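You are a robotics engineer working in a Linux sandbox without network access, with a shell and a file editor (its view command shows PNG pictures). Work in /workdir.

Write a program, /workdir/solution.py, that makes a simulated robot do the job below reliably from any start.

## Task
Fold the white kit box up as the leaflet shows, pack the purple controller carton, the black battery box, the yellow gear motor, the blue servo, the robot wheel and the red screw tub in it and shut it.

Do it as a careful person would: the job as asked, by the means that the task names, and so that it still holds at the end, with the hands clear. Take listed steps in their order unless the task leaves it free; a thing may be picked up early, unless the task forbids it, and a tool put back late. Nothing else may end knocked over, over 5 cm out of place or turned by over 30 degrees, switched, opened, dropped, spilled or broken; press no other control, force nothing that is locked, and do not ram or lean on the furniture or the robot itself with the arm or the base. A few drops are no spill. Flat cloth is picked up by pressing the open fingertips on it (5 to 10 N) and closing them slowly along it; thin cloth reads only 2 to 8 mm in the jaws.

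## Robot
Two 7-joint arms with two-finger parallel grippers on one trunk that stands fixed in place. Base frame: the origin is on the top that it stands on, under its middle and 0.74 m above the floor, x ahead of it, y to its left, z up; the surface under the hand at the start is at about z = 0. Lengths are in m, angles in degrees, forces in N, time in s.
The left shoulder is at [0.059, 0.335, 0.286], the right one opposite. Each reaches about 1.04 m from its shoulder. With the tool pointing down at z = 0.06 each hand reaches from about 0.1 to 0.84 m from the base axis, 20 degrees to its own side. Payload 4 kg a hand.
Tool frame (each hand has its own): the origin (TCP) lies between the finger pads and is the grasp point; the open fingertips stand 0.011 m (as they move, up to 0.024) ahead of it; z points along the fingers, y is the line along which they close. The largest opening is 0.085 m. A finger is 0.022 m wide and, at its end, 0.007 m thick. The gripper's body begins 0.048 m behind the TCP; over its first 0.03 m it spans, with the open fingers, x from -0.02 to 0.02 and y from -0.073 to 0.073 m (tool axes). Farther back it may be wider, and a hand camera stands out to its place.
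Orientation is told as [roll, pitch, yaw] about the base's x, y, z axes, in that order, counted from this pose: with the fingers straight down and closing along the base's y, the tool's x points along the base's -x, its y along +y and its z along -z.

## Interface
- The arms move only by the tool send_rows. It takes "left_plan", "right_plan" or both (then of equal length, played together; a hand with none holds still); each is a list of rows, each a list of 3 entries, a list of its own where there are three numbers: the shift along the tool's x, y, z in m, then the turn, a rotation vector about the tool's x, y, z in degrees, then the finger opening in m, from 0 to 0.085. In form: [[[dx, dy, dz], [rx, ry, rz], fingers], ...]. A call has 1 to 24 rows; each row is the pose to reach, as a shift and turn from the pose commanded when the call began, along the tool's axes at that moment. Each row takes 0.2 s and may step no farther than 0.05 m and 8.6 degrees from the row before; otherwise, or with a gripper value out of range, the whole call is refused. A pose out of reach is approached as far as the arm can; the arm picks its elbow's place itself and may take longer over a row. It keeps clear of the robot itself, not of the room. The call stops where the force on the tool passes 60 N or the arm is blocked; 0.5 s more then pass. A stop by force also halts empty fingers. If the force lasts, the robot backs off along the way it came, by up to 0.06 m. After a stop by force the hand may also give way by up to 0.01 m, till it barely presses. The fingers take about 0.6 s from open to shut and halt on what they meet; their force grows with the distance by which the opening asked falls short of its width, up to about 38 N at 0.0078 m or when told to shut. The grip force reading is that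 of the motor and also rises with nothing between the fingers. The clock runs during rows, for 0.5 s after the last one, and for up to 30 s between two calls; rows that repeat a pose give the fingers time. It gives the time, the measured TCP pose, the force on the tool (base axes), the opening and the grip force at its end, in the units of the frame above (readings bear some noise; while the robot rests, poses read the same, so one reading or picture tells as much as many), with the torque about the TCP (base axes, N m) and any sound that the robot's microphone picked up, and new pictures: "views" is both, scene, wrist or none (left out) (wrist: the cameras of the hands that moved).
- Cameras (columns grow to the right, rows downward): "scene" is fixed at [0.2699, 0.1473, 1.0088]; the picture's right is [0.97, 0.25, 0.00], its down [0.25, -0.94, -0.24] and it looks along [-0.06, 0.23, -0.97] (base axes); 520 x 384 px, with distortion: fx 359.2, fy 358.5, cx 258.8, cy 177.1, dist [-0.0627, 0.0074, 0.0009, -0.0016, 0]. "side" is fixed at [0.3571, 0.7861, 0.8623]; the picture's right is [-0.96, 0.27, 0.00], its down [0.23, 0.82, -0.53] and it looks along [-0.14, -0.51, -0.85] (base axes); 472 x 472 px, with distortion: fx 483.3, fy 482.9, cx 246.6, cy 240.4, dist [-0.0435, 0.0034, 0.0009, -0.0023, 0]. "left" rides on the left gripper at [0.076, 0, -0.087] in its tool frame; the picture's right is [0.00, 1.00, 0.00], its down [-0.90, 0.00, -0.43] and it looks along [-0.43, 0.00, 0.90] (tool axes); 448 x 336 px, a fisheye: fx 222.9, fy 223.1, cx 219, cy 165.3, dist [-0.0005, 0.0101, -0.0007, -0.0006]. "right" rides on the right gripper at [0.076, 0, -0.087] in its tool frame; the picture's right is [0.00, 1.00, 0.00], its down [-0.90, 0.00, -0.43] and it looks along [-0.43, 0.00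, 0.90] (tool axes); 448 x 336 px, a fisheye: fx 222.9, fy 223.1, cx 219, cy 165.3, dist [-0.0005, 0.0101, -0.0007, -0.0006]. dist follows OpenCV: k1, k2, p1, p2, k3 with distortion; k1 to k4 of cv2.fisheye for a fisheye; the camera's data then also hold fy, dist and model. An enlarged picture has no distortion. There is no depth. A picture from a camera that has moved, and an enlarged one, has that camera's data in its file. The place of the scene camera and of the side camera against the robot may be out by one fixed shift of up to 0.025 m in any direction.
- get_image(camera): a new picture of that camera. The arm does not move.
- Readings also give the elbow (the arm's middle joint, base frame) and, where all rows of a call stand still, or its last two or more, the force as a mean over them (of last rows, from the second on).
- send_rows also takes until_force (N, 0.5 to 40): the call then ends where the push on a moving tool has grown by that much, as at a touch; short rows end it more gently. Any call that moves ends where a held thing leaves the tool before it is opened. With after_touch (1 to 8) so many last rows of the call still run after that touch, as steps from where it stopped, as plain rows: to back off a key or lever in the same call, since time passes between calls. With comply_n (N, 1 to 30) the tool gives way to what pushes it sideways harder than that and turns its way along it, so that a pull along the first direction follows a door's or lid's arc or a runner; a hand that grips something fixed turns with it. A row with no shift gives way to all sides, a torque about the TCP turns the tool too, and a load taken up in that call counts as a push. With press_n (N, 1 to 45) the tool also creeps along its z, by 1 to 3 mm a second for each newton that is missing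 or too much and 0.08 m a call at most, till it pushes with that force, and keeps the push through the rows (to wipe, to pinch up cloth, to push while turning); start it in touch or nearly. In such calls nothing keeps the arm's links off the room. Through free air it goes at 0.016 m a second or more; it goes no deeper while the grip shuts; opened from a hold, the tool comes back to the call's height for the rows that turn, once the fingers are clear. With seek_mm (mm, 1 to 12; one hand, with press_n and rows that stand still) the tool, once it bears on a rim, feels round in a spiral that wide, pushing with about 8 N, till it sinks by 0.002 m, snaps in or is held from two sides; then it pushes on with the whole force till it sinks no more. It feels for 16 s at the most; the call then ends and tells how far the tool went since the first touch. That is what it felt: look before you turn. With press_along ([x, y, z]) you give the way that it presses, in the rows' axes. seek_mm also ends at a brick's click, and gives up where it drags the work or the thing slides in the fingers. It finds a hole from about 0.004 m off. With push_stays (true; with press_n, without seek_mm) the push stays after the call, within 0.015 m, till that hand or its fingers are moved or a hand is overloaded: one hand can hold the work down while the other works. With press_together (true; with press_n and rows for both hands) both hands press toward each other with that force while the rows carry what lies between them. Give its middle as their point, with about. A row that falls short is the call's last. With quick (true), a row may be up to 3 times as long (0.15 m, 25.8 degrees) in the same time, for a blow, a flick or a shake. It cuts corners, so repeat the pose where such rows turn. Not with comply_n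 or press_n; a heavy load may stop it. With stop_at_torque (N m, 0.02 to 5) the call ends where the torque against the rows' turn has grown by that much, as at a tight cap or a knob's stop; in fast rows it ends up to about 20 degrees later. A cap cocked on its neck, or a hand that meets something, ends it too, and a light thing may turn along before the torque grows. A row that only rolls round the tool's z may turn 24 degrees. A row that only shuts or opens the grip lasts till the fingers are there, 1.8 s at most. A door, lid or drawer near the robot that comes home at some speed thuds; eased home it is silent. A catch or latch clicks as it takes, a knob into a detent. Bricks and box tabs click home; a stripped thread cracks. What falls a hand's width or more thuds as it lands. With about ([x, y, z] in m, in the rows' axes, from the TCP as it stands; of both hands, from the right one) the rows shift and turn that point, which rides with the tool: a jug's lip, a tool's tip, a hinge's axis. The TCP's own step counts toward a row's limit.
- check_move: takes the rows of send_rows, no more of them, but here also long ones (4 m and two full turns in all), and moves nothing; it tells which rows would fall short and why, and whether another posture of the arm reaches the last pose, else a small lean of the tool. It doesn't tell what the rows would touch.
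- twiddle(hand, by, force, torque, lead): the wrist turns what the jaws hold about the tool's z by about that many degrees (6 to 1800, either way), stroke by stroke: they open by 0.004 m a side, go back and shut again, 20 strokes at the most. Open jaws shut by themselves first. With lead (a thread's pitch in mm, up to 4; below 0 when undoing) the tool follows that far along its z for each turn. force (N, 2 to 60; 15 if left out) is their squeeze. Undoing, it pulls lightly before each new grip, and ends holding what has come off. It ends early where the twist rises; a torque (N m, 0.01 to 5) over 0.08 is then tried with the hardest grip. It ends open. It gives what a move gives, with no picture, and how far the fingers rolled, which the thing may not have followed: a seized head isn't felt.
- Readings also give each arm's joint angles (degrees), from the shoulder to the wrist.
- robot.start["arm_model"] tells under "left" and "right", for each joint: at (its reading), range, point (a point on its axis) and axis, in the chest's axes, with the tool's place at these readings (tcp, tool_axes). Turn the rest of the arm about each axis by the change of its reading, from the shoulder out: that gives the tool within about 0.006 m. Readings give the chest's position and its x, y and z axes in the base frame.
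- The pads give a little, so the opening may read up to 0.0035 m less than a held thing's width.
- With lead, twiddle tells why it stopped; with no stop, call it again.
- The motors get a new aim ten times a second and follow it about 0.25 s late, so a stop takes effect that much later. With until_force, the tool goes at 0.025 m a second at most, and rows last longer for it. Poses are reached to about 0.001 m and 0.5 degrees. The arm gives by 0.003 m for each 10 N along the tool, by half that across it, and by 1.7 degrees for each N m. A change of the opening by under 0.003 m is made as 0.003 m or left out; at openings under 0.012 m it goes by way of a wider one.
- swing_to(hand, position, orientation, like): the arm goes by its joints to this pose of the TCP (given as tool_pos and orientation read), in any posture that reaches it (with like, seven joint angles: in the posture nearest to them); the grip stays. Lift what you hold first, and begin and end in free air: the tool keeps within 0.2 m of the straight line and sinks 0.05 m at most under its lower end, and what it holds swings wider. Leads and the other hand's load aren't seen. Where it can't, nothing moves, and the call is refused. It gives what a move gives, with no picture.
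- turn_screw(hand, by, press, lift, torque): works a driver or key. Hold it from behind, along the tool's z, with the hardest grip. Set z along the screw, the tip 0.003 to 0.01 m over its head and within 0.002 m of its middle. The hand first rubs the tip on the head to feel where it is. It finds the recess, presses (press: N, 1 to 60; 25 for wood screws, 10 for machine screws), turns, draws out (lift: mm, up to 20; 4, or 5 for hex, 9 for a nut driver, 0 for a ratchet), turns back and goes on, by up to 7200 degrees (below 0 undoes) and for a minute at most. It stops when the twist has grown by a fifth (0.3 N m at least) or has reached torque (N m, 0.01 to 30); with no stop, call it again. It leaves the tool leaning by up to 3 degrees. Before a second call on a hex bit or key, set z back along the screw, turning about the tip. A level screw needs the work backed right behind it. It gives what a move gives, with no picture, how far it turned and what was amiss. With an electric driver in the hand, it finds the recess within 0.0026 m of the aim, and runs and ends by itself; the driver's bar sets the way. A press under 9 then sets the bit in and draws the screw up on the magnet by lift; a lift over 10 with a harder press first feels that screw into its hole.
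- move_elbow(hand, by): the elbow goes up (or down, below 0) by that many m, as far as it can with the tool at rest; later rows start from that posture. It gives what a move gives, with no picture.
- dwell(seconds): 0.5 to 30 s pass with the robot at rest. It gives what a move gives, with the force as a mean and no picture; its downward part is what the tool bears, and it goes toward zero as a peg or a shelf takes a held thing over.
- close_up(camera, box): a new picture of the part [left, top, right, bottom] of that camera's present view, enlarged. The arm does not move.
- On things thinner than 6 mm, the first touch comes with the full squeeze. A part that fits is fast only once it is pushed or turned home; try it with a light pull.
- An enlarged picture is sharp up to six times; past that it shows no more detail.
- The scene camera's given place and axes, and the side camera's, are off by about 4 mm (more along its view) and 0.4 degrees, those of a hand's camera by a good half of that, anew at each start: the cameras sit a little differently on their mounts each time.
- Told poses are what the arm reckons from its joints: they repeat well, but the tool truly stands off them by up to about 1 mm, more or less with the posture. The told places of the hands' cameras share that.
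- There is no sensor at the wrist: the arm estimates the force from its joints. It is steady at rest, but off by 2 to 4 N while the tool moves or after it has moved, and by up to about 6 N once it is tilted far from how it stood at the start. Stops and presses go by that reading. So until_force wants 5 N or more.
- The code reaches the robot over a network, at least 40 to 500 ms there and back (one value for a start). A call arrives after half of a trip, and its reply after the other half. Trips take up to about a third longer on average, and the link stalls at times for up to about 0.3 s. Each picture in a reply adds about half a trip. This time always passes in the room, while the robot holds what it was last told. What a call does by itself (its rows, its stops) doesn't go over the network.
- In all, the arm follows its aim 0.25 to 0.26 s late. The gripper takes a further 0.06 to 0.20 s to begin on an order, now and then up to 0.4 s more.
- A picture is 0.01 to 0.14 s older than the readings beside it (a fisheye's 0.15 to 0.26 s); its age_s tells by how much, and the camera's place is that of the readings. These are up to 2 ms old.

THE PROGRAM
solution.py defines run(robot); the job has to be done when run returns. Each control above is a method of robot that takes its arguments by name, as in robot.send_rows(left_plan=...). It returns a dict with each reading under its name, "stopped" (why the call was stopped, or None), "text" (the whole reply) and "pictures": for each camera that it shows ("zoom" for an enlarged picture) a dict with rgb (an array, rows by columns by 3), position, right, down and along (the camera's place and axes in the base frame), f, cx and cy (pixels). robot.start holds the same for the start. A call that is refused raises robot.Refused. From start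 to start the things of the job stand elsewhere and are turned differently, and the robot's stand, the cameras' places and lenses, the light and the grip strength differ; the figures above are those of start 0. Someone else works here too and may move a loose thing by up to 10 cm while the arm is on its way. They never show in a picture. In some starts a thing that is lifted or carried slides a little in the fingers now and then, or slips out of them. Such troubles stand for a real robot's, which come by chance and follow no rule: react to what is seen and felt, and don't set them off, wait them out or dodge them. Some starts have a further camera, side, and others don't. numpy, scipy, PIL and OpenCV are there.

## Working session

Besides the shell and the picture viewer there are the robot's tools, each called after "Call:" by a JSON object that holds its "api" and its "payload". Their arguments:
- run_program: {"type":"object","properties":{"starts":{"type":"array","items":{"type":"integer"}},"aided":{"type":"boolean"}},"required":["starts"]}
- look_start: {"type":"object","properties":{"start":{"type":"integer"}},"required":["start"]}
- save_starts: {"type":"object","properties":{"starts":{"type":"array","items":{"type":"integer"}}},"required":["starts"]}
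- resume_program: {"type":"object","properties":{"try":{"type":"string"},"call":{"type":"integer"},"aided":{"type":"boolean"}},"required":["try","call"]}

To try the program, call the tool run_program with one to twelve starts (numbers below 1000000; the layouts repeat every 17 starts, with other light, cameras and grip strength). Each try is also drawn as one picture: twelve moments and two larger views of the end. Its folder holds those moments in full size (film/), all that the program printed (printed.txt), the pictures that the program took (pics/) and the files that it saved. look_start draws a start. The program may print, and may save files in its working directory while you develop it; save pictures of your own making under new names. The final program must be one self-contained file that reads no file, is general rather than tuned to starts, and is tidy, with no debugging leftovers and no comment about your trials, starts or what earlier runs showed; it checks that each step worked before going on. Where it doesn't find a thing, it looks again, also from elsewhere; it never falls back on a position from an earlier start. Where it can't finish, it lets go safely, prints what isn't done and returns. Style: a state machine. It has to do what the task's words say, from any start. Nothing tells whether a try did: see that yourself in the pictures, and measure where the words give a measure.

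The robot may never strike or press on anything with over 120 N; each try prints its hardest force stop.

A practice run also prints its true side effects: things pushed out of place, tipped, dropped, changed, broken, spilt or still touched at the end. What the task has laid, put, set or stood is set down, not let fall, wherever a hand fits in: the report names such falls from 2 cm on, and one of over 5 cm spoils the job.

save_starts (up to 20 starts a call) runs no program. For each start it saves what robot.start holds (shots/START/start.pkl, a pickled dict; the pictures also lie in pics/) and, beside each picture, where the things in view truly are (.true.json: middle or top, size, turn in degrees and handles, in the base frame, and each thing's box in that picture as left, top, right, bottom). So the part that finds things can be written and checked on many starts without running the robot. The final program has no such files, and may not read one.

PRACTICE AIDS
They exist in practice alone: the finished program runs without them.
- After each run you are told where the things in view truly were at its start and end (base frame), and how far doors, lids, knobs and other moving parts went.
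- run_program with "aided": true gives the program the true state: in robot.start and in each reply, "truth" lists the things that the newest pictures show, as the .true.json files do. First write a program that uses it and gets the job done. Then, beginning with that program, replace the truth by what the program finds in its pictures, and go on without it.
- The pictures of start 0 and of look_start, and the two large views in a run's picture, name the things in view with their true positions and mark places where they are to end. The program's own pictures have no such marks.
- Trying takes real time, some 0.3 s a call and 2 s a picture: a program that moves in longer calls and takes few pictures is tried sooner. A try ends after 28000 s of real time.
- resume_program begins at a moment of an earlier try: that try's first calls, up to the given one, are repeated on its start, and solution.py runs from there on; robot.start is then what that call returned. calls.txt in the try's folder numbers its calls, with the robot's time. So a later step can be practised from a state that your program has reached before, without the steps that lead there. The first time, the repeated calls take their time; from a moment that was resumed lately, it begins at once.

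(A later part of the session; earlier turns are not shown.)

```bash
cd /workdir && cat src/10_geometry.py src/30_strokes.py
```

```text
import collections
import copy
import itertools
import re

import cv2
import numpy as np
from scipy import ndimage, optimize, sparse, spatial
from scipy.spatial.transform import Rotation

# ---------------------------------------------------------------- geometry

X, Y, Z = np.eye(3)
TOOL_DOWN = np.diag([-1.0, 1.0, -1.0])
HANDS = ("left", "right")
OTHER = {"left": "right", "right": "left"}


class Trouble(Exception):
    """A step did not work out."""


def vec(*values):
    return np.array(values, float)


def unit(v):
    return v / np.maximum(np.linalg.norm(v, axis=-1, keepdims=True), 1e-12)


def dot(a, b):
    return np.sum(a * b, -1)


def turn(axis, degrees):
    return Rotation.from_rotvec(unit(np.asarray(axis, float)) * np.radians(degrees)).as_matrix()


def wrap(degrees, period=360.0):
    return (degrees + period / 2) % period - period / 2


def polar(radius, degrees):
    return radius * np.cos(np.radians(degrees)), radius * np.sin(np.radians(degrees))


class Frame:
    """A rigid placement: origin and axes (columns) in the parent's frame."""

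    def __init__(self, origin=(0, 0, 0), axes=np.eye(3)):
        self.origin, self.axes = np.array(origin, float), np.array(axes, float)

    @classmethod
    def on_table(cls, x, y, yaw):
        return cls((x, y, 0), turn(Z, yaw))

    @property
    def yaw(self):
        return np.degrees(np.arctan2(self.axes[1, 0], self.axes[0, 0]))

    def __call__(self, points):
        return np.asarray(points, float) @ self.axes.T + self.origin

    def local(self, points):
        return (np.asarray(points, float) - self.origin) @ self.axes

    def __matmul__(self, other):
        return Frame(self(other.origin), self.axes @ other.axes)

    def moved(self, dx, dy, dyaw=0.0):
        return self @ Frame.on_table(dx, dy, dyaw)


class Block:
    """An obstacle: a box between two corners of a frame."""

    def __init__(self, frame, low, high):
        low, high = np.minimum(low, high), np.maximum(low, high)
        self.frame, self.half = Frame(frame((low + high) / 2), frame.axes), (high - low) / 2

    def distance(self, points):
        d = np.abs(self.frame.local(points)) - self.half
        out = np.maximum(d, 0)
        return np.sqrt(np.einsum("...i,...i", out, out)) + np.minimum(d.max(-1), 0)


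class Post:
    """An obstacle: an upright cylinder."""

    def __init__(self, x, y, radius, foot, top):
        self.x, self.y, self.radius, self.foot, self.top = x, y, radius, foot, top

    def distance(self, points):
        a = np.hypot(points[..., 0] - self.x, points[..., 1] - self.y) - self.radius
        b = np.maximum(points[..., 2] - self.top, self.foot - points[..., 2])
        return np.hypot(np.maximum(a, 0), np.maximum(b, 0)) + np.minimum(np.maximum(a, b), 0)


def clearance(obstacles, points, radii=0.0):
    """The least distance of spheres (last but one axis) from the obstacles."""
    least = np.full(points.shape[:-2], 1.0)
    for obstacle in obstacles:
        least = np.minimum(least, (obstacle.distance(points) - radii).min(-1, initial=1.0))
    return least


# ---------------------------------------------------------------- the blank
# Box frame: origin under the middle of the floor, x to the box's right, y towards the lid.

CARD = 0.0016
HALF_X, HALF_Y, HEIGHT = 0.101, 0.0745, 0.054


class Panel:
    """A piece of the blank: its parent, a point of its crease, the way it lies from there, its outline (mm)."""

    def __init__(self, parent, crease, outward, outline):
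        self.parent = parent
        self.outline = np.c_[np.array(outline, float) / 1000, np.full(len(outline), CARD / 2)]
        self.outward = vec(*outward, 0)
        self.crease = vec(crease[0] / 1000, crease[1] / 1000, CARD / 2)
        self.length = ((self.outline - self.crease) @ self.outward).max()
        self.hinge = Frame(self.crease * (1, 1, 0), np.c_[self.outward, np.cross(Z, self.outward), Z])

    def bend(self, degrees):
        axes = turn(np.cross(self.outward, Z), degrees)
        return Frame(self.crease - axes @ self.crease, axes)


def mirrored(half):
    return half + [(-x, y) for x, y in reversed(half)]


def blank_panels():
    panels = {
        "floor": Panel(None, (0, 0), (1, 0), mirrored([(101, -74.8), (101, 74.3)])),
        "front wall": Panel("floor", (0, -74.8), (0, -1), mirrored([(102, -74.8), (102, -127.8)])),
        "wall top": Panel("front wall", (0, -127.8), (0, -1), mirrored([(99, -127.8), (99, -132.6)])),
        "inner wall": Panel("wall top", (0, -132.6), (0, -1), mirrored(
            [(99, -132.6), (96, -184.7), (74, -184.7), (72, -186.7), (41, -186.7), (39, -184.7)])),
        "back wall": Panel("floor", (0, 74.3), (0, 1), mirrored([(101.7, 74.3), (101.7, 127.7)])),
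        "lid": Panel("back wall", (0, 127.7), (0, 1), mirrored([(97.3, 127.7), (97.3, 269.7)])),
        "tuck flap": Panel("lid", (0, 269.7), (0, 1), mirrored([(93.3, 269.7), (81.6, 315)])),
    }
    side = [(101, -72.5), (154.2, -72.5), (154.2, 72.5), (101, 72.5)]
    ear = [(103.4, 72.2), (152.6, 72.2), (152.6, 112.8), (142.8, 132.4), (103.4, 132.4)]
    wing = [(97.3, 134.3), (107.3, 136.8), (116.8, 143.2), (125, 153), (134.2, 167.3), (143.2, 184.8),
            (143.2, 248), (97.3, 266.3)]
    for name, s in (("left", -1), ("right", 1)):
        panels[name + " side"] = Panel("floor", (s * 101, 0), (s, 0), [(s * x, y) for x, y in side])
        for end, e in (("front", -1), ("back", 1)):
            panels[f"{name} {end} ear"] = Panel(name + " side", (s * 128, e * 72.2), (0, e),
                                                [(s * x, e * y) for x, y in ear])
        panels[name + " wing"] = Panel("lid", (s * 97.3, 216.5), (s, 0), [(s * x, y) for x, y in wing])
    return panels


PANELS = blank_panels()
FLOOR_CORNERS = PANELS["floor"].outline


def panel_frames(box, folds):
    """Where each panel is, for the box's frame and its creases' angles."""
    frames = {None: box}
    for name, panel in PANELS.items():
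        frames[name] = frames[panel.parent] @ panel.bend(folds.get(name, 0.0))
    return frames


def standing_blocks(box, folds, but=(), lowest=0.01):
    """The panels that are off the table, as obstacles."""
    frames = panel_frames(box, folds)
    return [Block(frames[name], panel.outline.min(0) - CARD / 2, panel.outline.max(0) + CARD / 2)
            for name, panel in PANELS.items()
            if name not in but and frames[name](panel.outline)[:, 2].max() > lowest]


def dense_outline(outline, step):
    ends = np.roll(outline, -1, 0)
    counts = np.ceil(np.linalg.norm(ends - outline, axis=1) / step).astype(int)
    return np.concatenate([np.linspace(a, b, n, endpoint=False) for a, b, n in zip(outline, ends, counts)])


RIMS = {name: dense_outline(panel.outline, 0.02) for name, panel in PANELS.items()}


def carried_by(name, creases):
    return name is not None and (name in creases or carried_by(PANELS[name].parent, creases))


def rim_points(box, folds, moved_by=("floor",)):
    frames = panel_frames(box, folds)
    return np.concatenate([frames[name](rim) for name, rim in RIMS.items() if carried_by(name, moved_by)])


# ---------------------------------------------------------------- strokes, in the box's frame

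HOVER = 0.10
EDGE_BITE = 0.005
STEADYING_FORCE, HOLDING_FORCE, SEATING_FORCE = 15, 24, 38
CURLED_OVER = 75
LID_PRESS, PROP = 0.062, vec(0.0752, 0.039)
FURTHEST = {"side": 182, "wing": 182, "flap": 132}


def tool_axes(along, x_axis):
    """Tool axes with the fingers pointing along one way and the camera's side as near as may be to another."""
    along = unit(np.asarray(along, float))
    x_axis = unit(x_axis - along * (x_axis @ along))
    return np.c_[x_axis, np.cross(along, x_axis), along]


def corner_drop(axes):
    """How far the lowest corner of the shut fingertips lies under their middle."""
    return FINGER_HALF_WIDTH * abs(axes[2, 0]) + FINGER_THICKNESS * abs(axes[2, 1])


def lean_price(degrees, free=45.0):
    return 0.012 * (degrees / free) ** 2


def leaning_tools(leans, bearings=8, rolls=4):
    """Tool axes that lean from the upright by these angles, to all sides and with several rolls."""
    for lean in leans:
        for bearing in np.arange(bearings if lean else 1) * 360 / bearings:
            count = rolls if lean else 2 * rolls
            for roll in np.arange(count) * 360 / count:
                yield lean, turn(Z, bearing) @ turn(X, lean) @ turn(Z, roll) @ TOOL_DOWN


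def pressing_rows(touch, axes, force):
    return [(*(touch + unit(Z - axes[:, 2]) * HOVER), 0, FAST), (*(touch + 0.008 * Z), 0, FAST), (*touch, 0, SLOW),
            (*touch, 0, 0.008, force)]


def flat_press(x, y, axes):
    return pressing_rows(vec(x, y, CARD + corner_drop(axes)), axes, HOLDING_FORCE)


def wall_press(x, axes):
    """The middle of the fingers' ends bears on the top of the front wall."""
    slopes = np.abs(axes[:2, 2] / axes[2, 2])
    return pressing_rows(vec(x, -0.0725, HEIGHT + slopes @ (0.007, 0.003)), axes, STEADYING_FORCE)


def holds(spots, obstacles):
    """Ways to press the card down at one of these spots (x, y, price)."""
    return Options([Stroke(flat_press(x, y, axes), axes, price + lean_price(lean, 80))
                    for lean, axes in leaning_tools((0, 15, 30, 45)) for x, y, price in spots]).avoiding(obstacles)


def swept_blocks(folds, changes):
    """The standing panels before, during and after a fold."""
    blocks = standing_blocks(Frame(), folds)
    for change in changes:
        moving = [name for name in PANELS if carried_by(name, change)]
        blocks += standing_blocks(Frame(), {**folds, **change}, but=set(PANELS) - set(moving), lowest=0)
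    return blocks


def edge_strokes(hinge, way, spots, leans=(0, -12, 12, -24, 24, -35, 35)):
    """The shut fingers' narrow side leads along a way (outward, up, pace) across a crease."""
    strokes = []
    for (along, price), lean, facing in itertools.product(spots, leans, (1, -1)):
        axes = turn(X, lean) @ tool_axes(-Z, facing * X)
        rows = [(out + FINGER_HALF_WIDTH, along, up + corner_drop(axes), 0, pace) for out, up, pace in way]
        strokes.append(Stroke(rows, axes, price + lean_price(lean)).placed(hinge))
    return Options(strokes)


def peel_way(length, pivot):
    """Bear on a flat panel's edge, take it up along its arc and let it spring back."""
    clear, radius = pivot + length + 0.009, length - EDGE_BITE
    arc = [(pivot + out, up, 0.007) for out, up in (polar(radius, angle) for angle in (8, 16, 30, 45, 60))]
    return [(clear, HOVER, FAST), (clear, 0.01, FAST), (clear, -0.002, SLOW), (pivot + radius, -0.0015, SLOW),
            *arc, (clear, arc[-1][1] - 0.006, EASY), (clear, 0.01, FAST)]


def flatten_strokes(name, folds):
    """Take a flat panel up and lay it over, so that it springs back to nearly upright."""
    panel, furthest = PANELS[name], FURTHEST[name.split()[-1]]
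    way, radius = peel_way(panel.length, 0), panel.length - 0.014
    way.append((panel.length - 0.002, 0.003, EASY))
    for angle in np.linspace(30, furthest, 9):
        out, up = polar(radius, angle)
        way.append((out, up + 2 * CARD * max(angle - 90, 0) / 90, 0.007))
    way += way[-1:] * 4 + [(way[-1][0], 0.06, EASY), (way[-1][0], HOVER, FAST)]
    reach = {"wing": 0.02, "side": 0.03, "flap": 0.055}[name.split()[-1]]
    spots = [(along, 0.05 * abs(along)) for along in np.linspace(-reach, reach, 5)]
    moving = [other for other in PANELS if carried_by(other, [name])]
    flat = {**folds, **{other: 172 if other == name else -85 for other in moving}}
    return edge_strokes(panel.hinge, way, spots).avoiding(standing_blocks(Frame(), flat, but=[name]))


def curl_strokes(folds):
    """Take the inner wall up and push it on till the front wall stands and the inner wall lies over the box."""
    wall, inner = PANELS["front wall"], PANELS["inner wall"]
    way = peel_way(inner.length + 0.002, wall.length + 0.0028)
    way += [(0.11, 0.002, EASY), (0.105, 0.007, SLOW), (0.098, 0.02, SLOW), (0.085, 0.028, SLOW), (0.07, 0.033, SLOW),
            (0.05, 0.045, SLOW), (0.025, 0.062, SLOW), (-0.007, 0.068, SLOW), (-0.028, 0.06, SLOW), (-0.02, 0.125, EASY)]
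    spots = [(along, 0.05 * abs(along)) for along in (0, -0.022, 0.022)]
    moving = [other for other in PANELS if carried_by(other, ["front wall"])]
    return edge_strokes(wall.hinge, way, spots).avoiding(standing_blocks(Frame(), folds, but=moving))


def ear_strokes(side, end, folds):
    """The outer finger takes an ear round its crease, the inner one takes over and shuts it against the side.

    The push is low and rising, or the ear's tip would dig into the card under it."""
    out, ahead = (-X if side == "left" else X), (-Y if end == "front" else Y)
    corner = out * (HALF_X - CARD / 2) + ahead * 0.0722
    way = [(-0.012, 0.024, HOVER, 0.067, FAST), (-0.012, 0.024, 0.016, 0.067, 0.025), (-0.05, 0.028, 0.017, 0.06, EASY),
           (-0.072, 0.031, 0.022, 0.06, SLOW), (-0.08, 0.022, 0.026, 0.05, SLOW), (-0.078, -0.004, 0.03, 0.04, SLOW),
           (-0.05, -0.004, 0.03, 0.012, 0.008), (-0.042, 0.005, 0.031, 0.012, SLOW), (-0.038, 0.005, 0.031, 0.066, EASY),
           (-0.036, -0.033, 0.028, 0.064, 0.007), (-0.024, -0.033, 0.026, 0.03, 0.007), (-0.012, -0.033, 0.026, 0.016, CREEP),
           (-0.004, -0.033, 0.026, 0.004, CREEP), (-0.004, -0.033, 0.026, 0.004, CREEP),
           (-0.045, -0.033, 0.026, 0.044, 0.008), (-0.045, -0.033, HOVER, 0.044, 0.02)]
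    strokes = []
    for lean, tilt, facing in itertools.product((0, -12, 15, 28, 40), (0, -10, 10), (1, -1)):
        axes = tool_axes(-Z - ahead * np.tan(np.radians(lean)) - out * np.tan(np.radians(tilt)), facing * ahead)
        back = FINGER_HALF_WIDTH + max(0.0, -0.026 * np.tan(np.radians(lean)))
        rows = [(*(corner + out * (pad + width / 2) + ahead * (lead + back) + Z * up), width, pace)
                for pad, lead, up, width, pace in way]
        strokes.append(Stroke(rows, axes, lean_price(lean, 60 if lean > 0 else 25) + lean_price(tilt, 18), pause=len(rows) - 2))
    moving = [name for name in PANELS if name in (f"{side} side", f"{side} {end} ear")]
    return Options(strokes).avoiding(standing_blocks(Frame(), folds, but=moving))


def lock_strokes(folds):
    """One finger rolls the inner wall over the ears and the jaws shut it against the front wall.

    The way is that of the inner finger's pad: outward, up, the opening, the tool's slant and the pace."""
    if folds.get("wall top", 0) + folds.get("inner wall", 0) < CURLED_OVER:
        way = [(0.075, 0.13, 0.014, 0, FAST), (0.075, 0.075, 0.014, 0, FAST), (0.03, 0.08, 0.03, 0, SLOW),
               (0.0, 0.08, 0.06, 0, SLOW), (-0.025, 0.075, 0.075, 0, SLOW), (-0.038, 0.056, 0.075, 0, SLOW),
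               (-0.038, 0.04, 0.075, 0, SLOW)]
    else:
        way = [(-0.03, 0.13, 0.084, 14, FAST), (-0.03, 0.056, 0.084, 14, EASY), (-0.08, 0.064, 0.084, 14, SLOW),
               (-0.036, 0.058, 0.04, 14, SLOW), (-0.038, 0.04, 0.042, 0, SLOW)]
    way += [(-0.034, 0.022, 0.05, 0, SLOW), (-0.022, 0.016, 0.026, 0, SLOW), (-0.013, 0.015, 0.014, 0, CREEP),
            *[(-0.0045, 0.015, 0.005, 0, CREEP)] * 3, *[(-0.0125, 0.015, 0.02, 0, SLOW)] * 2, (-0.0125, HOVER, 0.02, 0, 0.02)]
    strokes = []
    for along, lean, facing in itertools.product((0, -0.03, 0.03, -0.06, 0.06), (0, -12, 12, -24, 24, -35, 35), (1, -1)):
        upright = turn(X, lean) @ tool_axes(-Z, facing * Y)
        rows = [(*(vec(pad, along, up + corner_drop(upright)) + turn(Y, slant) @ X * width / 2), width, pace)
                for pad, up, width, slant, pace in way]
        stroke = Stroke(rows, [turn(Y, slant) @ upright for *_, slant, _ in way], lean_price(lean, 55) + 0.03 * abs(along),
                        pause=len(way) - 3)
        strokes.append(stroke.placed(PANELS["front wall"].hinge))
    moving = [other for other in PANELS if carried_by(other, ["front wall"]) or "front ear" in other]
    return Options(strokes).avoiding(standing_blocks(Frame(), folds, but=moving))


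def seating_holds(obstacles):
    """Hold the floor down, then press on the top of the front wall, which sends the tabs home."""
    strokes = []
    for end, lean, slant, roll in itertools.product((1, -1), (0, 15, 30, 42), (0, -14, 14), range(0, 360, 90)):
        rolled = turn(Z, roll) @ TOOL_DOWN
        top = vec(end * 0.08, -0.072, 0.0546 + corner_drop(turn(Y, lean) @ rolled))
        seating = [(*(top + 0.04 * Z), 0, 0.025), (*(top + 0.006 * Z), 0, EASY), (*top, 0, SLOW, 15),
                   *[(*top, 0, SLOW, SEATING_FORCE)] * 3, (*top, 0, SLOW, 12), (*(top + 0.06 * Z), 0, 0.02)]
        for x, y, aside, back in ((0.015, 0.045, 22, 0), (0.0, 0.05, 10, 22), (0.04, 0.035, 15, 0)):
            low, high = (turn(Y, end * a) @ turn(X, b) @ rolled for a, b in ((min(lean, aside), slant - back), (lean, slant)))
            rows = flat_press(end * x, y, low)
            strokes.append(Stroke(rows + rows[1::-1] + seating, [low] * 6 + [high] * len(seating),
                                  lean_price(lean, 80) + lean_price(slant, 35)))
    return Options(strokes).avoiding(obstacles, keys=slice(2))


def wall_grips(folds):
    """Ways to take hold of a standing wall."""
    walls = [(name, along) for name in SIDES if folds.get(name, 0) > 60 for along in (0, -0.04, 0.04)]
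    walls += [("front wall", along) for along in (0, -0.06, 0.06) if folds.get("inner wall", 0) > 80]
    strokes = []
    for (name, along), lean, facing in itertools.product(walls, (0, -18, 18, -36, 36), (1, -1)):
        out = -0.0024 if name == "front wall" else 0.0
        rows = [(out, along, HOVER, 0.036, FAST), (out, along, 0.026, 0.036, EASY), (out, along, 0.026, 0, SLOW)]
        strokes.append(Stroke(rows, turn(X, lean) @ tool_axes(-Z, facing * Y), lean_price(lean, 70) + 0.05 * abs(along),
                              wall=name).placed(PANELS[name].hinge))
    held = {name for name, _ in walls} | {"inner wall", "wall top"}
    return Options(strokes).avoiding(standing_blocks(Frame(), folds, but=held)) if strokes else None


def on_lid(back_wall, lid, along, above=0.0):
    """The place (y, z) of a point on the lid's outer face, so far from its crease."""
    frame = panel_frames(Frame(), {"back wall": back_wall, "lid": lid})["lid"]
    return frame(PANELS["lid"].crease + vec(0, along, -CARD / 2 - above))[1:]


def raise_strokes():
    """Pinch the tuck flap and take the lid up by it; the tool turns less than the lid, the flap's crease does the rest."""
    flap, strokes = PANELS["tuck flap"], []
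    way = [(0, 0, 88, 0.09, 0.06, FAST), (0, 0, 88, 0.014, 0.06, EASY), (0, 0, 88, 0.014, 0.01, SLOW), (0, 0, 88, 0.014, 0, SLOW)]
    way += [(88 * share, 0, 88 - 46 * share, 0.014, 0, 0.012) for share in np.linspace(0, 1, 7)]
    way += [(88, 0, 42, 0.014, 0, 0.012), (66, 0, 52, 0.014, 0, 0.012), (44, 0, 60, 0.014, 0, 0.012), (44, 0, 60, 0.014, 0.06, SLOW), (44, 0, 60, 0.075, 0.06, EASY)]
    frames = [panel_frames(Frame(), {"back wall": back_wall, "lid": lid, "tuck flap": tuck})["tuck flap"]
              for back_wall, lid, tuck, *_ in way]
    for along, lean, facing in itertools.product((0, -0.035, 0.035), (0, -15, 15, -30, 30), (1, -1)):
        grip = turn(Z, lean) @ tool_axes(-Y, facing * X)
        sunk = FINGER_HALF_WIDTH * abs(grip[1, 0])
        rows = [(*frame(flap.crease + vec(along, out + sunk, 0)), width, pace)
                for frame, (*_, out, width, pace) in zip(frames, way)]
        strokes.append(Stroke(rows, [frame.axes @ grip for frame in frames], lean_price(lean) + 0.05 * abs(along)))
    return Options(strokes)


def wall_holds(folds):
    """Ways to keep the packed box from sliding and tipping while its lid comes up."""
    lid = standing_blocks(Frame(), {**folds, "back wall": 90, "lid": 10},
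                          but=[name for name in PANELS if not carried_by(name, ["lid"])])
    return Options([Stroke(wall_press(x, axes), axes, lean_price(lean, 60) + 0.03 * abs(x))
                    for lean, axes in leaning_tools((0, 20, 38)) for x in (0, -0.06, 0.06)]).avoiding(lid)


def shut_strokes(folds):
    """The shut fingers lay the lid over from behind. Then they part: the front one presses the lid down and the rear
    one props the back wall, which would fall back as the tuck flap is pushed in.

    The way is that of the front fingertip: its place, the opening, the tool's slant and the pace."""
    back_wall, lid, behind = folds["back wall"], folds.get("lid", 0), vec(*polar(FINGER_THICKNESS, -30))
    if back_wall + lid < 50:
        rest, grasp = np.clip(back_wall + 0.7 * lid, 11, 26), behind + (0.004, 0)
        way = [(on_lid(*angles, PANELS["lid"].length) - polar(0.023, 90 - slant) + grasp, 0, slant, 0.008)
               for *angles, slant in ((rest - 1, 0, 38), (rest + 12, 0, 38), (42, 1, 35), (54, 3, 30))]
        way += [(on_lid(*place) + behind, 0, slant, 0.008)
                for *place, slant in ((70, 7, 0.124, 30), (86, 10, 0.12, 30), (90, 20, 0.095, 35), (90, 33, 0.07, 36))]
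        way = [(way[0][0] + (0.036, 0.085), 0, 15, FAST), (way[0][0] + (0.024, 0), 0, 38, 0.015)] + way
    else:
        near = on_lid(back_wall, lid, 0.068, 0.015) + behind
        way = [(near + (0.06, 0.06), 0, 45, FAST), (near, 0, 45, 0.015)]
    way += [(on_lid(90, 42, LID_PRESS, 0.0015), width, 36, 0.008) for width in (0, 0.083, 0.083)]
    turns = [len(way)]
    way.append((on_lid(90, 54, LID_PRESS), 0.083, 36, 0.002))
    for lid, pace in ((65, 0.002), (65, SLOW), (82, 0.0015), (91.5, CREEP), (91.5, SLOW)):
        span = PROP - on_lid(90, lid, LID_PRESS)
        way.append((PROP - span, np.linalg.norm(span), np.degrees(np.arctan2(-span[1], span[0])), pace))
    turns.append(len(way) - 3)
    way += [(way[-1][0] + (0.004, 0.02), 0.08, 13, SLOW), ((0.07, 0.16), 0.08, 20, 0.015), ((0.14, 0.22), 0.08, 20, 0.025)]
    strokes = []
    for lean, facing in itertools.product((0, -12, 12, -24, 24, -35, 35), (1, -1)):
        upright = turn(Y, lean) @ tool_axes(-Z, facing * X)
        aside, drop = -FINGER_HALF_WIDTH * np.sign(lean) * np.cos(np.radians(lean)), corner_drop(upright)
        rows = [(aside, *(place + vec(*polar(width / 2, -slant)) + polar(drop, 90 - slant)), width, pace)
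                for place, width, slant, pace in way]
        axes = [turn(X, -slant) @ upright for _, _, slant, _ in way]
        strokes.append(Stroke(rows, axes, lean_price(lean, 55), pause=turns[0], propped=turns[1]))
    return Options(strokes)


def tuck_strokes():
    """Steady the box while the lid is laid over; then the fingers' narrow side pushes the tuck flap's edge in and
    guides it down behind the front wall. The way is that of the fingertips' rear edge: y, z and the pace."""
    way = [(-0.125, 0.098, 0.015), (-0.104, 0.09, EASY), (-0.088, 0.074, CREEP), (-0.076, 0.064, CREEP),
           (-0.058, 0.063, CREEP), (-0.0605, 0.063, CREEP), (-0.08, 0.066, CREEP), (-0.125, 0.15, 0.02)]
    strokes = []
    for slant, lean, facing in itertools.product((10, 19), (0, -12, 12, -24, 24, -35, 35), (1, -1)):
        upright = turn(Y, lean) @ tool_axes(-Z, facing * Y)
        holding, pushing = turn(X, 33) @ upright, turn(X, slant) @ upright
        middle = vec(0, *polar(-FINGER_HALF_WIDTH, slant)) + Z * (corner_drop(upright) + 0.0002 * (slant - 10))
        press = wall_press(0, holding)
        rows = press + [press[1][:4] + (SLOW,)] + [(*(middle + (0, y, z)), 0, pace) for y, z, pace in way]
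        strokes.append(Stroke(rows, [holding] * 5 + [pushing] * len(way), lean_price(lean, 55) + lean_price(slant, 40)))
    return Options(strokes)


CAMERA_ON_TOOL, CLEAREST_SIGHT = vec(0.076, 0, -0.087), turn(Y, 8)


def viewpoints(target, distance, width, earlier, blockers):
    """Poses from which the hand's camera sees a place, past spheres that might hide it and unlike earlier ones."""
    strokes = []
    for lean, sight in leaning_tools((0, 20, 40), 8, 6):
        axes, camera = sight @ CLEAREST_SIGHT, target - distance * sight[:, 2]
        line = np.linspace(camera, target, 8)
        gap = (np.linalg.norm(line[:, None] - blockers[:, :3], axis=-1) - blockers[:, 3]).min()
        price = 0.004 * lean / 40 + 0.15 * max(0.09 - gap, 0)
        price += sum(0.02 * np.exp(-np.sum((axes - other) ** 2) / 2.5) for other in earlier)
        strokes.append(Stroke([(*(camera + axes @ (Z * tip_ahead(width) - CAMERA_ON_TOOL)), width, FAST)], axes, price))
    return Options(strokes)


# ---------------------------------------------------------------- the things to pack

Kind = collections.namedtuple("Kind", "length width height round slot")
KINDS = {
    "purple controller carton": Kind(0.054, 0.034, 0.018, False, (0.048, -0.025)),
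    "black battery box": Kind(0.052, 0.028, 0.017, False, (-0.048, 0.03)),
    "yellow gear motor": Kind(0.070, 0.022, 0.020, False, (0.003, -0.021)),
    "blue servo": Kind(0.042, 0.034, 0.016, False, (0.052, 0.034)),
    "robot wheel": Kind(0.042, 0.042, 0.018, True, (-0.046, -0.027)),
    "red screw tub": Kind(0.037, 0.037, 0.019, True, (0.0, 0.038)),
}
GRIP_LEANS = (0, -15, 15, -30, 30)
TRAY_FLOOR = 0.004


def item_strokes(kind, leans, turns, rows, price=0.0):
    """Ways down to a thing that lies along x: rows of height, opening and pace."""
    strokes = []
    for lean, yaw in itertools.product(leans, turns):
        axes = turn(Z, yaw) @ turn(Y, lean) @ TOOL_DOWN
        tip = axes[:, 2] * (1, 1, 0) * 0.007 + Z * (0.003 + corner_drop(axes))
        strokes.append(Stroke([(*(tip + Z * up), width, pace) for up, width, pace in rows], axes,
                              price + lean_price(lean), lean=lean))
    return strokes


def pick_strokes(kind, leans):
    turns, strokes = range(0, 360, 30 if kind.round else 180), []
    for wide, price in ((kind.width + 0.024, 0.0), (kind.width + 0.011, 0.008)):
        rows = [(HOVER, wide, FAST), (0.035, wide, FAST), (0, wide, EASY), (0, kind.width - 0.004, SLOW)]
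        strokes += item_strokes(kind, leans, turns, rows, price)
    return Options([stroke.placed(Frame(Z * TRAY_FLOOR)) for stroke in strokes])


def slot_of(kind):
    return Frame((*kind.slot, CARD), turn(Z, 90))


def place_strokes(kind, leans, slot):
    wide = kind.width + 0.008
    rows = [(HOVER, 0, FAST), (0.07, 0, 0.02), (0, 0, 0.02), (0, wide, FAST), (HOVER, wide, 0.02)]
    return Options([stroke.placed(slot) for stroke in item_strokes(kind, leans, (0, 180), rows)])
```

```bash
cd /workdir && cat src/37_pictures.py src/38_tracking.py
```

```text
# ---------------------------------------------------------------- pictures

TABLE_TINT = vec(0.537, 0.69, 0.582)
# The middle and spread of each paint's hue, and its least saturation.
HUES = {"red": (358, 14, 0.3), "orange": (27, 11, 0.3), "yellow": (53, 15, 0.3), "blue": (226, 22, 0.19),
        "purple": (275, 24, 0.26)}
# Black is glossy, so it is tried with several limits of brightness.
BLACKS = {"black": 0.27, "soot": 0.19, "charcoal": 0.36, "slate": 0.46}
POLE_SPHERES = np.array([(0, 0, z, 0.05) for z in (0.02, 0.06)] + [(x, 0, 0.09, 0.042) for x in (-0.09, -0.04, 0.025)]
                        + [(*MAST(Z * z), 0.028) for z in np.arange(0, 0.8, 0.03)])
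BASE_SPHERES = np.array([(x, y, z, 0.053 if z < 0.2 else 0.068) for x, y in ARM_FOOT.values()
                         for z in np.arange(0.01, 0.32, 0.04)])


def ramp(values, zero, width):
    return np.clip((values - zero) / width, -1, 1)


def table_gains(rgb):
    """The gains that make the card white, judged by the table's colour; None if too little of it shows."""
    colour = cv2.blur(rgb.astype(np.float32), (5, 5))[::3, ::3]
    green = colour[(colour[..., 1] > 1.04 * colour[..., 0] + 1) & (colour[..., 1] > 1.1 * colour[..., 2])]
    green = green[green[:, 1] <= max(245, np.percentile(green[:, 1], 20))] if len(green) > 4000 else green
    return TABLE_TINT / np.median(green, 0) if len(green) > 800 else None


class View:
    """A picture with its camera, and what its pixels say for or against each paint."""

    def __init__(self, camera, picture, gains, robot_spheres):
        self.camera, self.fisheye = camera, picture.get("model") == "fisheye"
        self.told = self.frame = Frame(picture["position"], np.array([picture[k] for k in ("right", "down", "along")]).T)
        self.focus, self.middle = vec(picture["f"], picture.get("fy", picture["f"])), vec(picture["cx"], picture["cy"])
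        self.dist = np.array(picture.get("dist", np.zeros(5)), float)
        self.colour = cv2.GaussianBlur(np.minimum(picture["rgb"] * gains, 252 * gains.min()).astype(np.float32), (0, 0), 0.6)
        self.glare = cv2.blur(np.float32(picture["rgb"].max(-1) >= 250), (3, 3))
        self.size, self.contrast = self.colour.shape[1::-1], self.colour[..., 1] - self.colour[..., 0]
        red, green, blue = np.moveaxis(cv2.GaussianBlur(self.colour, (0, 0), 0.6) + 0.02, 2, 0)
        self.rays = self.coarse_rays()
        rim = self.enlarged(self.rays[..., 2] < 0.47)
        self.green = np.minimum(ramp(np.log(green / red), 0.11, 0.05), ramp(np.log(green / blue), 0.03, 0.05))
        self.green[rim | (green < 0.17)] = -1
        self.robot = self.covered_by(robot_spheres) | rim

    def coarse_rays(self):
        lens = np.array([[self.focus[0], 0, self.middle[0]], [0, self.focus[1], self.middle[1]], [0, 0, 1]])
        grid = np.stack(np.meshgrid(*[np.arange(1.5, n, 4) for n in self.size]), -1)
        flat = (cv2.fisheye if self.fisheye else cv2).undistortPoints(grid.reshape(-1, 1, 2), lens, self.dist)
        return unit(np.c_[flat[:, 0], np.ones(len(flat))]).reshape(*grid.shape[:2], 3).astype(np.float32)

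    def enlarged(self, coarse_mask):
        return cv2.resize(coarse_mask.astype(np.uint8), self.size, interpolation=cv2.INTER_NEAREST) > 0

    def covered_by(self, spheres):
        centres = self.frame.local(spheres[:, :3])
        beyond = dot(centres, centres) - spheres[:, 3] ** 2
        near = self.rays @ centres[beyond > 0].T.astype(np.float32) > np.sqrt(beyond[beyond > 0])
        return self.enlarged(ndimage.binary_dilation(near.any(-1)))

    def off(self, table):
        """The pixels that look past the table."""
        rays = self.rays @ self.frame.axes.T
        ground = self.frame.origin + rays * (self.frame.origin[2] / np.maximum(-rays[..., 2:], 1e-3))
        return self.enlarged((table.distance(ground * (1, 1, 0)) > -0.004) | (rays[..., 2] > -0.05))

    def lens(self, local):
        x, y, z = np.moveaxis(local, -1, 0)
        if self.fisheye:
            radius = np.hypot(x, y) + 1e-9
            angle = np.arctan2(radius, z)
            scale = angle * np.polyval([*self.dist[::-1], 1], np.minimum(angle, 1.4) ** 2) / radius
            u, v = x * scale, y * scale
        else:
            (k1, k2, p1, p2, k3), u, v = self.dist, x / np.maximum(z, 0.02), y / np.maximum(z, 0.02)
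            square = np.minimum(u * u + v * v, 2.0)
            scale = 1 + square * (k1 + square * (k2 + square * k3))
            u, v = (u * (scale + 2 * p1 * v + 2 * p2 * u) + p2 * square, v * (scale + 2 * p2 * u + 2 * p1 * v) + p1 * square)
        return np.clip(np.stack([u, v], -1) * self.focus + self.middle, -3000, 3000)

    def pixels(self, points):
        return self.lens(self.frame.local(points))

    @staticmethod
    def sample(image, pixels, outside=0.0):
        return cv2.remap(image, pixels.astype(np.float32), None, cv2.INTER_LINEAR, None, cv2.BORDER_CONSTANT, outside)

    def mask(self, outlines):
        mask, ends = np.zeros(self.size[::-1], np.uint8), np.cumsum([len(outline) for outline in outlines])
        for corners in np.split(self.pixels(np.concatenate(outlines)), ends[:-1]):
            cv2.fillPoly(mask, [np.int32(corners * 8 + 0.5)], 1, shift=3)
        return mask

    def evidence(self, paint, unsure):
        """From 1 for a pixel of this paint to -1 for another; 0 where it is unsure, unless the table shows."""
        hue, saturation, value = np.moveaxis(cv2.cvtColor(self.colour, cv2.COLOR_RGB2HSV), 2, 0)
        plain, hidden = np.minimum(-self.green, ramp(saturation, 0.3, -0.06)), self.robot
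        if paint == "card":
            verdict = np.where(self.green > 0, -self.green, np.maximum(np.minimum(plain, ramp(value, 0.45, 0.1)), 0))
        elif paint == "grey":
            verdict = cv2.morphologyEx(np.minimum(plain, ramp(value, 0.8, -0.08)), cv2.MORPH_CLOSE, self.brush(0.05))
            verdict = np.minimum(verdict, -self.green)
        elif paint in BLACKS:
            vivid = cv2.dilate(np.uint8((saturation > 0.4) & (value > 0.22) & (self.green < 0)), self.brush(0.008))
            verdict = np.minimum(np.maximum(plain, ramp(value, 0.25, -0.05)), ramp(value, BLACKS[paint], -0.04))
            verdict = cv2.morphologyEx(np.where(vivid, np.minimum(verdict, -0.3), verdict), cv2.MORPH_CLOSE, self.brush(0.005))
        else:
            middle, spread, palest = HUES[paint]
            verdict = np.minimum.reduce([ramp(saturation * (1 + self.glare), np.where(hidden, 0.5, palest), 0.06),
                                         ramp(value, 0.2, 0.05), ramp(np.abs(wrap(hue - middle)), spread, -3)])
            verdict = np.maximum(verdict, self.hulls(verdict > 0))
            hidden = hidden & (verdict < 0)
        return np.where((hidden | unsure) & (self.green < 0), 0, verdict).astype(np.float32)

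    def brush(self, size):
        """A square of about this size on the table."""
        return np.ones((2 * round(size / 2 * self.focus[0] / self.frame.origin[2]) + 1,) * 2)

    def hulls(self, mask):
        """1 within the hull of each patch, which takes in its print and labels, and -1 outside."""
        filled, joined = np.zeros(mask.shape, np.uint8), cv2.morphologyEx(np.uint8(mask), cv2.MORPH_CLOSE, self.brush(0.008))
        for patch in cv2.findContours(joined, cv2.RETR_EXTERNAL, cv2.CHAIN_APPROX_SIMPLE)[0]:
            cv2.fillConvexPoly(filled, cv2.convexHull(patch), 1)
        return cv2.erode(filled, np.ones((3, 3))) * 2.0 - 1

    def ground(self, pixel, height):
        """Where the sight through a pixel comes down to a height."""
        ray = self.frame.axes @ self.rays[int(pixel[1] / 4), int(pixel[0] / 4)]
        return self.frame.origin + ray * (self.frame.origin[2] - height) / max(-ray[2], 1e-3)


class Shape:
    """Flat painted outlines in a thing's own frame."""

    def __init__(self, parts):
        self.outlines = collections.defaultdict(list)
        for paint, outline in parts:
            self.outlines[paint].append(outline)
        self.paint = parts[0][0]
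        self.radius = max(np.linalg.norm(outline[:, :2], axis=1).max() for _, outline in parts)
        self.cell = np.clip(self.radius / 10, 0.003, 0.01)

    def placed(self, frame, paint=None):
        return [frame(outline) for name, outlines in self.outlines.items() if paint in (None, name) for outline in outlines]

    def layers(self, thickness):
        layers = collections.defaultdict(list)
        for paint, outlines in self.outlines.items():
            for outline in outlines:
                layers[paint, int(outline[:, 2].mean() / thickness)].append(outline)
        return layers


def slab(x0, x1, y0, y1, z=0.0):
    return dense_outline(np.array([(x0, y0, z), (x1, y0, z), (x1, y1, z), (x0, y1, z)], float), 0.03)


def prism(paint, outline, height):
    return [(paint, outline + Z * z) for z in np.linspace(0.003, 0.003 + height, 4)]


def disc(radius, z):
    return np.array([(*polar(radius, angle), z) for angle in range(0, 360, 20)])


def box_shape(folds):
    frames = panel_frames(Frame(), folds)
    return Shape([("card", frames[name](rim)) for name, rim in RIMS.items()])


class Judge:
    """Scores placed shapes against some views."""

    def __init__(self, views, unsure):
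        self.views, self.unsure, self.known = views, [unsure(view) for view in views], {}

    def evidence(self, paint):
        if paint not in self.known:
            self.known[paint] = [view.evidence(paint, unsure) for view, unsure in zip(self.views, self.unsure)]
        return zip(self.views, self.known[paint])

    def tally(self, shape, frame):
        """The sum of the evidence under the shape, and the sum of its sizes."""
        under = [image[view.mask(shape.placed(frame, paint)) > 0]
                 for paint in shape.outlines for view, image in self.evidence(paint)]
        return sum(float(values.sum()) for values in under), sum(float(np.abs(values).sum()) for values in under)

    def score(self, shape, frame):
        return self.tally(shape, frame)[0]

    def climb(self, shape, frame, step, finest=0.0008):
        """The best frame near this one."""
        best = self.score(shape, frame)
        while step > finest:
            moves = np.r_[np.eye(3), -np.eye(3)] * (step, step, np.degrees(step / shape.radius))
            improved = False
            for move in moves:
                trial = frame.moved(*move)
                score = self.score(shape, trial)
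                if score > best:
                    best, frame, improved = score, trial, True
            step = step if improved else step / 2
        return frame

    def ground_map(self, paint, points):
        """The least evidence that any view has for each point of a grid."""
        seen = np.array([view.sample(image, view.pixels(points)) for view, image in self.evidence(paint)])
        least = np.where(np.abs(seen) > 0.05, seen, 2).min(0)
        return np.where(least < 2, least, 0).astype(np.float32)

    def search(self, shape, centre, reach, count):
        """The likeliest frames of a shape within reach of a place: its paint ends at its outline and has no gaps."""
        cell = shape.cell
        half, span = int(shape.radius / cell) + 4, int(reach / cell)
        ticks = np.arange(-span - half, span + half + 1) * cell
        layers = shape.layers(0.045)
        heights = {key: np.concatenate(outlines)[:, 2].mean() for key, outlines in layers.items()}
        maps = {key: self.ground_map(key[0], np.stack(np.meshgrid(centre[0] + ticks, centre[1] + ticks, [z]), -1)[:, :, 0])
                for key, z in heights.items()}
        yaws, scores = np.arange(0, 360, 6 if shape.radius > 0.1 else 15), []
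        for yaw in yaws:
            stamps = {key: np.zeros((2 * half + 1,) * 2, np.float32) for key in layers}
            for key, stamp in stamps.items():
                for outline in layers[key]:
                    cv2.fillPoly(stamp, [np.int32(((outline @ turn(Z, yaw).T)[:, :2] / cell + half) * 8)], 1, shift=3)
            whole, score, block = np.max(list(stamps.values()), 0), 0, np.ones((5, 5))
            for key, stamp in stamps.items():
                rim = stamp * (1 - cv2.erode(whole, block)) - cv2.dilate(stamp, block) * (1 - whole)
                score += cv2.matchTemplate(maps[key], rim, cv2.TM_CCORR)
                score += cv2.matchTemplate(np.minimum(maps[key], 0), stamp, cv2.TM_CCORR)
            scores.append(score)
        scores = np.array(scores)
        peaks = np.argwhere(scores == ndimage.maximum_filter(scores, (7, 9, 9), mode=("wrap", "nearest", "nearest")))
        peaks = peaks[np.argsort(-scores[tuple(peaks.T)])[:count]]
        return [Frame.on_table(centre[0] + (i - span) * cell, centre[1] + (j - span) * cell, yaws[k]) for k, j, i in peaks]

    def outline_score(self, shape, frame):
        """The same measure as in the search, taken in the pictures themselves."""
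        score, block = 0.0, np.ones((9, 9))
        for paint in shape.outlines:
            for view, image in self.evidence(paint):
                mask = view.mask(shape.placed(frame, paint))
                score += image[cv2.erode(mask, block) < mask].sum() - image[cv2.dilate(mask, block) > mask].sum()
                score += np.minimum(image[mask > 0], 0).sum()
        return score

    def candidates(self, shape, centre, reach, count):
        """Frames that a shape may have within reach of a place, the best first."""
        frames = [self.climb(shape, frame, shape.cell, shape.cell / 3) for frame in self.search(shape, centre, reach, count)]
        return sorted(frames, key=lambda frame: -self.outline_score(shape, frame))

    def find(self, shape, centre, reach, count=3):
        return self.climb(shape, self.candidates(shape, centre, reach, count)[0], shape.cell / 3, 0.0004)

    def patches(self, shape):
        """The places of the patches that have a shape's paint and about its size."""
        for view, image in self.evidence(shape.paint):
            _, _, stats, middles = cv2.connectedComponentsWithStats(np.uint8(image > 0))
            for area, middle in zip(stats[1:, cv2.CC_STAT_AREA], middles[1:]):
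                frame = Frame(view.ground(middle, 0.018) * (1, 1, 0))
                if area > 15 and 0.4 < area / max(view.mask(shape.placed(frame)).sum(), 1) < 2.2:
                    yield frame

    def fit(self, shape, place):
        """The best frame of a small shape near a place."""
        frames = [self.climb(shape, place.moved(0, 0, yaw), 0.004, 0.0015) for yaw in range(0, 360, 45)]
        return self.climb(shape, max(frames, key=lambda frame: self.score(shape, frame)), 0.001, 0.0004)

    def coverage(self, shape, frame):
        """How well the visible part of a shape's main paint is borne out (up to 1) by the view that does so best."""
        best = 0.0
        for view, image in self.evidence(shape.paint):
            mask = view.mask(shape.placed(frame, shape.paint))
            ring = image[cv2.dilate(mask, np.ones((9, 9))) > cv2.dilate(mask, np.ones((3, 3)))]
            inside = image[mask > 0]
            area = max(np.count_nonzero(inside), 0.7 * len(inside), 30)
            best = max(best, (inside.sum() - np.maximum(ring[ring != 0] + 0.3, 0).sum()) / area)
        return best
# ---------------------------------------------------------------- following the box

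CAMERAS = ("scene", "side", "left", "right")
CREASES = [name for name in PANELS if name != "floor"]
MOUNT_SPREAD = {"scene": (0.013, 0.45), "side": (0.013, 0.45), "left": (0.0025, 0.25), "right": (0.0025, 0.25)}
POSTURE_SPREAD = {"scene": (0.0003, 0.01), "side": (0.0003, 0.01), "left": (0.0005, 0.08), "right": (0.0005, 0.08)}


def edge_samples():
    """Points along the panels' edges: their panel, place and direction."""
    names, points, tangents = [], [], []
    for name, panel in PANELS.items():
        rim = dense_outline(panel.outline, 0.008)
        steps = np.roll(rim, -1, 0) - rim
        long = np.linalg.norm(steps, axis=1) > 0.004
        names += [name] * long.sum()
        points.append((rim + steps / 2)[long])
        tangents.append(unit(steps[long]))
    return names, np.concatenate(points), np.concatenate(tangents)


EDGE_PANELS, EDGE_POINTS, EDGE_TANGENTS = edge_samples()
EDGE_CARRIED = np.array([[carried_by(name, [crease]) for crease in CREASES] for name in EDGE_PANELS])


def six(spread):
    return np.repeat([spread[0], np.radians(spread[1])], 3)


class Tracker:
    """The box's place, its creases and the cameras' mounts, fitted together to the card's outline on the table."""

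    def __init__(self):
        self.state = np.zeros(3 + len(CREASES) + 6 * len(CAMERAS))
        self.cov = np.diag(np.r_[np.ones(3), np.full(len(CREASES), np.radians(0.7)),
                                 np.ravel([six(MOUNT_SPREAD[camera]) for camera in CAMERAS])] ** 2)

    @property
    def box(self):
        return Frame.on_table(*self.state[:2], np.degrees(self.state[2]))

    @property
    def folds(self):
        return dict(zip(CREASES, np.degrees(self.state[3:])))

    def doubt(self, crease=None):
        """How unsure a crease's angle is, or else the place of the card's far ends."""
        spread = np.sqrt(np.diag(self.cov))
        return np.degrees(spread[3 + CREASES.index(crease)]) if crease else np.linalg.norm(spread[:3] * (1, 1, 0.2))

    def reset(self, index, value, spread):
        self.state[index], self.cov[index], self.cov[:, index] = value, 0, 0
        self.cov[index, index] = spread ** 2

    def put_box(self, frame, spread):
        for index, value in enumerate((*frame.origin[:2], np.radians(frame.yaw))):
            self.reset(index, value, spread * (5 if index == 2 else 1))

    def put_folds(self, folds, spread):
        for name, angle in folds.items():
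            self.reset(3 + CREASES.index(name), np.radians(angle), np.radians(spread))

    def loosen(self, shift, bend):
        bends = np.radians(bend) * np.where(np.abs(self.state[3:3 + len(CREASES)]) > 0.05, 1, 0.3)
        self.cov += np.diag(np.r_[shift, shift, 5 * shift, bends, np.tile(six((0.00005, 0.005)), len(CAMERAS))] ** 2)

    @staticmethod
    def mount_index(view):
        return 3 + len(CREASES) + 6 * CAMERAS.index(view.camera) + np.arange(6)

    def aim(self, view, extra=0.0):
        error = self.state[self.mount_index(view)] + extra
        view.frame = view.told @ Frame(error[:3], Rotation.from_rotvec(error[3:]).as_matrix())

    def edges(self):
        """The edge samples in the base frame: places, directions, their panels' normals, and how the state moves them."""
        frames, box = panel_frames(self.box, self.folds), self.box
        axes = np.array([frames[name].axes for name in EDGE_PANELS])
        points = np.einsum("nij,nj->ni", axes, EDGE_POINTS) + [frames[name].origin for name in EDGE_PANELS]
        pivots = np.array([frames[name].axes @ np.cross(PANELS[name].outward, Z) for name in CREASES])
        centres = np.array([frames[name](PANELS[name].crease) for name in CREASES])
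        bending = np.cross(pivots, points[:, None] - centres) * EDGE_CARRIED[..., None]
        sliding = np.stack([X + 0 * points, Y + 0 * points, np.cross(Z, points - box.origin)], 1)
        return points, np.einsum("nij,nj->ni", axes, EDGE_TANGENTS), axes[:, :, 2], np.concatenate([sliding, bending], 1)

    @staticmethod
    def measure(view, card, outlines, edges, reach):
        """For the outline's samples that a view shows: how far outside the seen edge lies (px), and the slopes of that."""
        points, tangents, faces, motions = edges
        local = view.frame.local(points)
        pixels = view.lens(local)
        slopes = np.stack([view.lens(local + 1e-4 * axis) - pixels for axis in np.eye(3)], -1) / 1e-4
        along = unit(np.einsum("nij,nj->ni", slopes, tangents @ view.frame.axes))
        normals = along[:, ::-1] * (1, -1)
        thickness = np.abs(dot(normals, np.einsum("nij,nj->ni", slopes, faces @ view.frame.axes))) * CARD / 2
        mask = view.mask(outlines).astype(np.float32)
        covered = [view.sample(mask, (pixels + side * 2.5 * normals)[None], 1.0)[0] for side in (1, -1)]
        normals = normals * np.sign(covered[1] - covered[0])[:, None]
        keep = np.flatnonzero((np.abs(covered[1] - covered[0]) > 0.9) & (local[:, 2] > 0.03))
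        if not len(keep):
            return np.zeros(0), np.zeros((0, motions.shape[1] + 6)), np.zeros(0)
        offsets = np.arange(-reach - 3, reach + 3.1, 0.5)
        line = pixels[keep, None] + (thickness[keep, None] + offsets)[..., None] * normals[keep, None]
        profile = sum(view.sample(view.contrast, line + aside * along[keep, None]) for aside in (-1.5, 0, 1.5)) / 3
        rise = np.gradient(profile, axis=1)
        inside, outside = view.sample(card, line), view.sample(view.green, line)
        valid = (inside[:, :-12] > 0.3) & (outside[:, 12:] > 0.3)
        strength = np.where(valid, rise[:, 6:-6], 0) * np.exp(-0.5 * (offsets[6:-6] / reach) ** 2)
        found = strength.max(1) > 0.008
        window = strength.argmax(1)[:, None] + 6 + np.arange(-4, 5)
        peak = np.take_along_axis(rise, window, 1)
        peak = np.maximum(peak - 0.4 * peak[:, 4:5], 0) + 1e-9
        misses = (dot(peak, offsets[window]) / peak.sum(1))[found]
        keep = keep[found]
        pull = np.einsum("ni,nij->nj", normals[keep], slopes[keep])
        slope = np.c_[np.einsum("nj,nkj->nk", pull @ view.frame.axes.T, motions[keep]), -pull, np.cross(pull, local[keep])]
        return misses, slope, np.hypot(0.5, 0.0005 * np.linalg.norm(pull, axis=1))

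    def update(self, judge):
        """Take a judge's views in; gives the number of edge samples that fit."""
        seen = list(judge.evidence("card"))
        size, own = len(self.state), 3 + len(CREASES)
        prior = np.r_[self.state, np.zeros(6 * len(seen))]
        trust = np.diag(np.r_[np.zeros(size), np.ravel([six(POSTURE_SPREAD[view.camera]) for view, _ in seen]) ** -2.0])
        trust[:size, :size] = np.linalg.inv(self.cov)
        state = prior.copy()
        for reach in (11, 8, 6, 4, 3, 2.5, 2.5):
            information, gradient, fitting = trust.copy(), trust @ (prior - state), 0
            edges, outlines = self.edges(), box_shape(self.folds).placed(self.box)
            for k, (view, card) in enumerate(seen):
                posture = size + 6 * k + np.arange(6)
                self.aim(view, state[posture])
                misses, slope, noise = self.measure(view, card, outlines, edges, reach)
                index, slope = np.r_[:own, self.mount_index(view), posture], np.c_[slope, slope[:, own:]]
                weights = 0.3 / noise ** 2 / (1 + (misses / (0.4 * reach)) ** 2) ** 2
                information[np.ix_(index, index)] += (slope.T * weights) @ slope
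                gradient[index] += slope.T @ (weights * misses)
                fitting += np.sum(np.abs(misses) < 1.2)
            cov = np.linalg.inv(information)
            state += cov @ gradient
            self.state = state[:size].copy()
        self.cov = cov[:size, :size]
        return fitting
```

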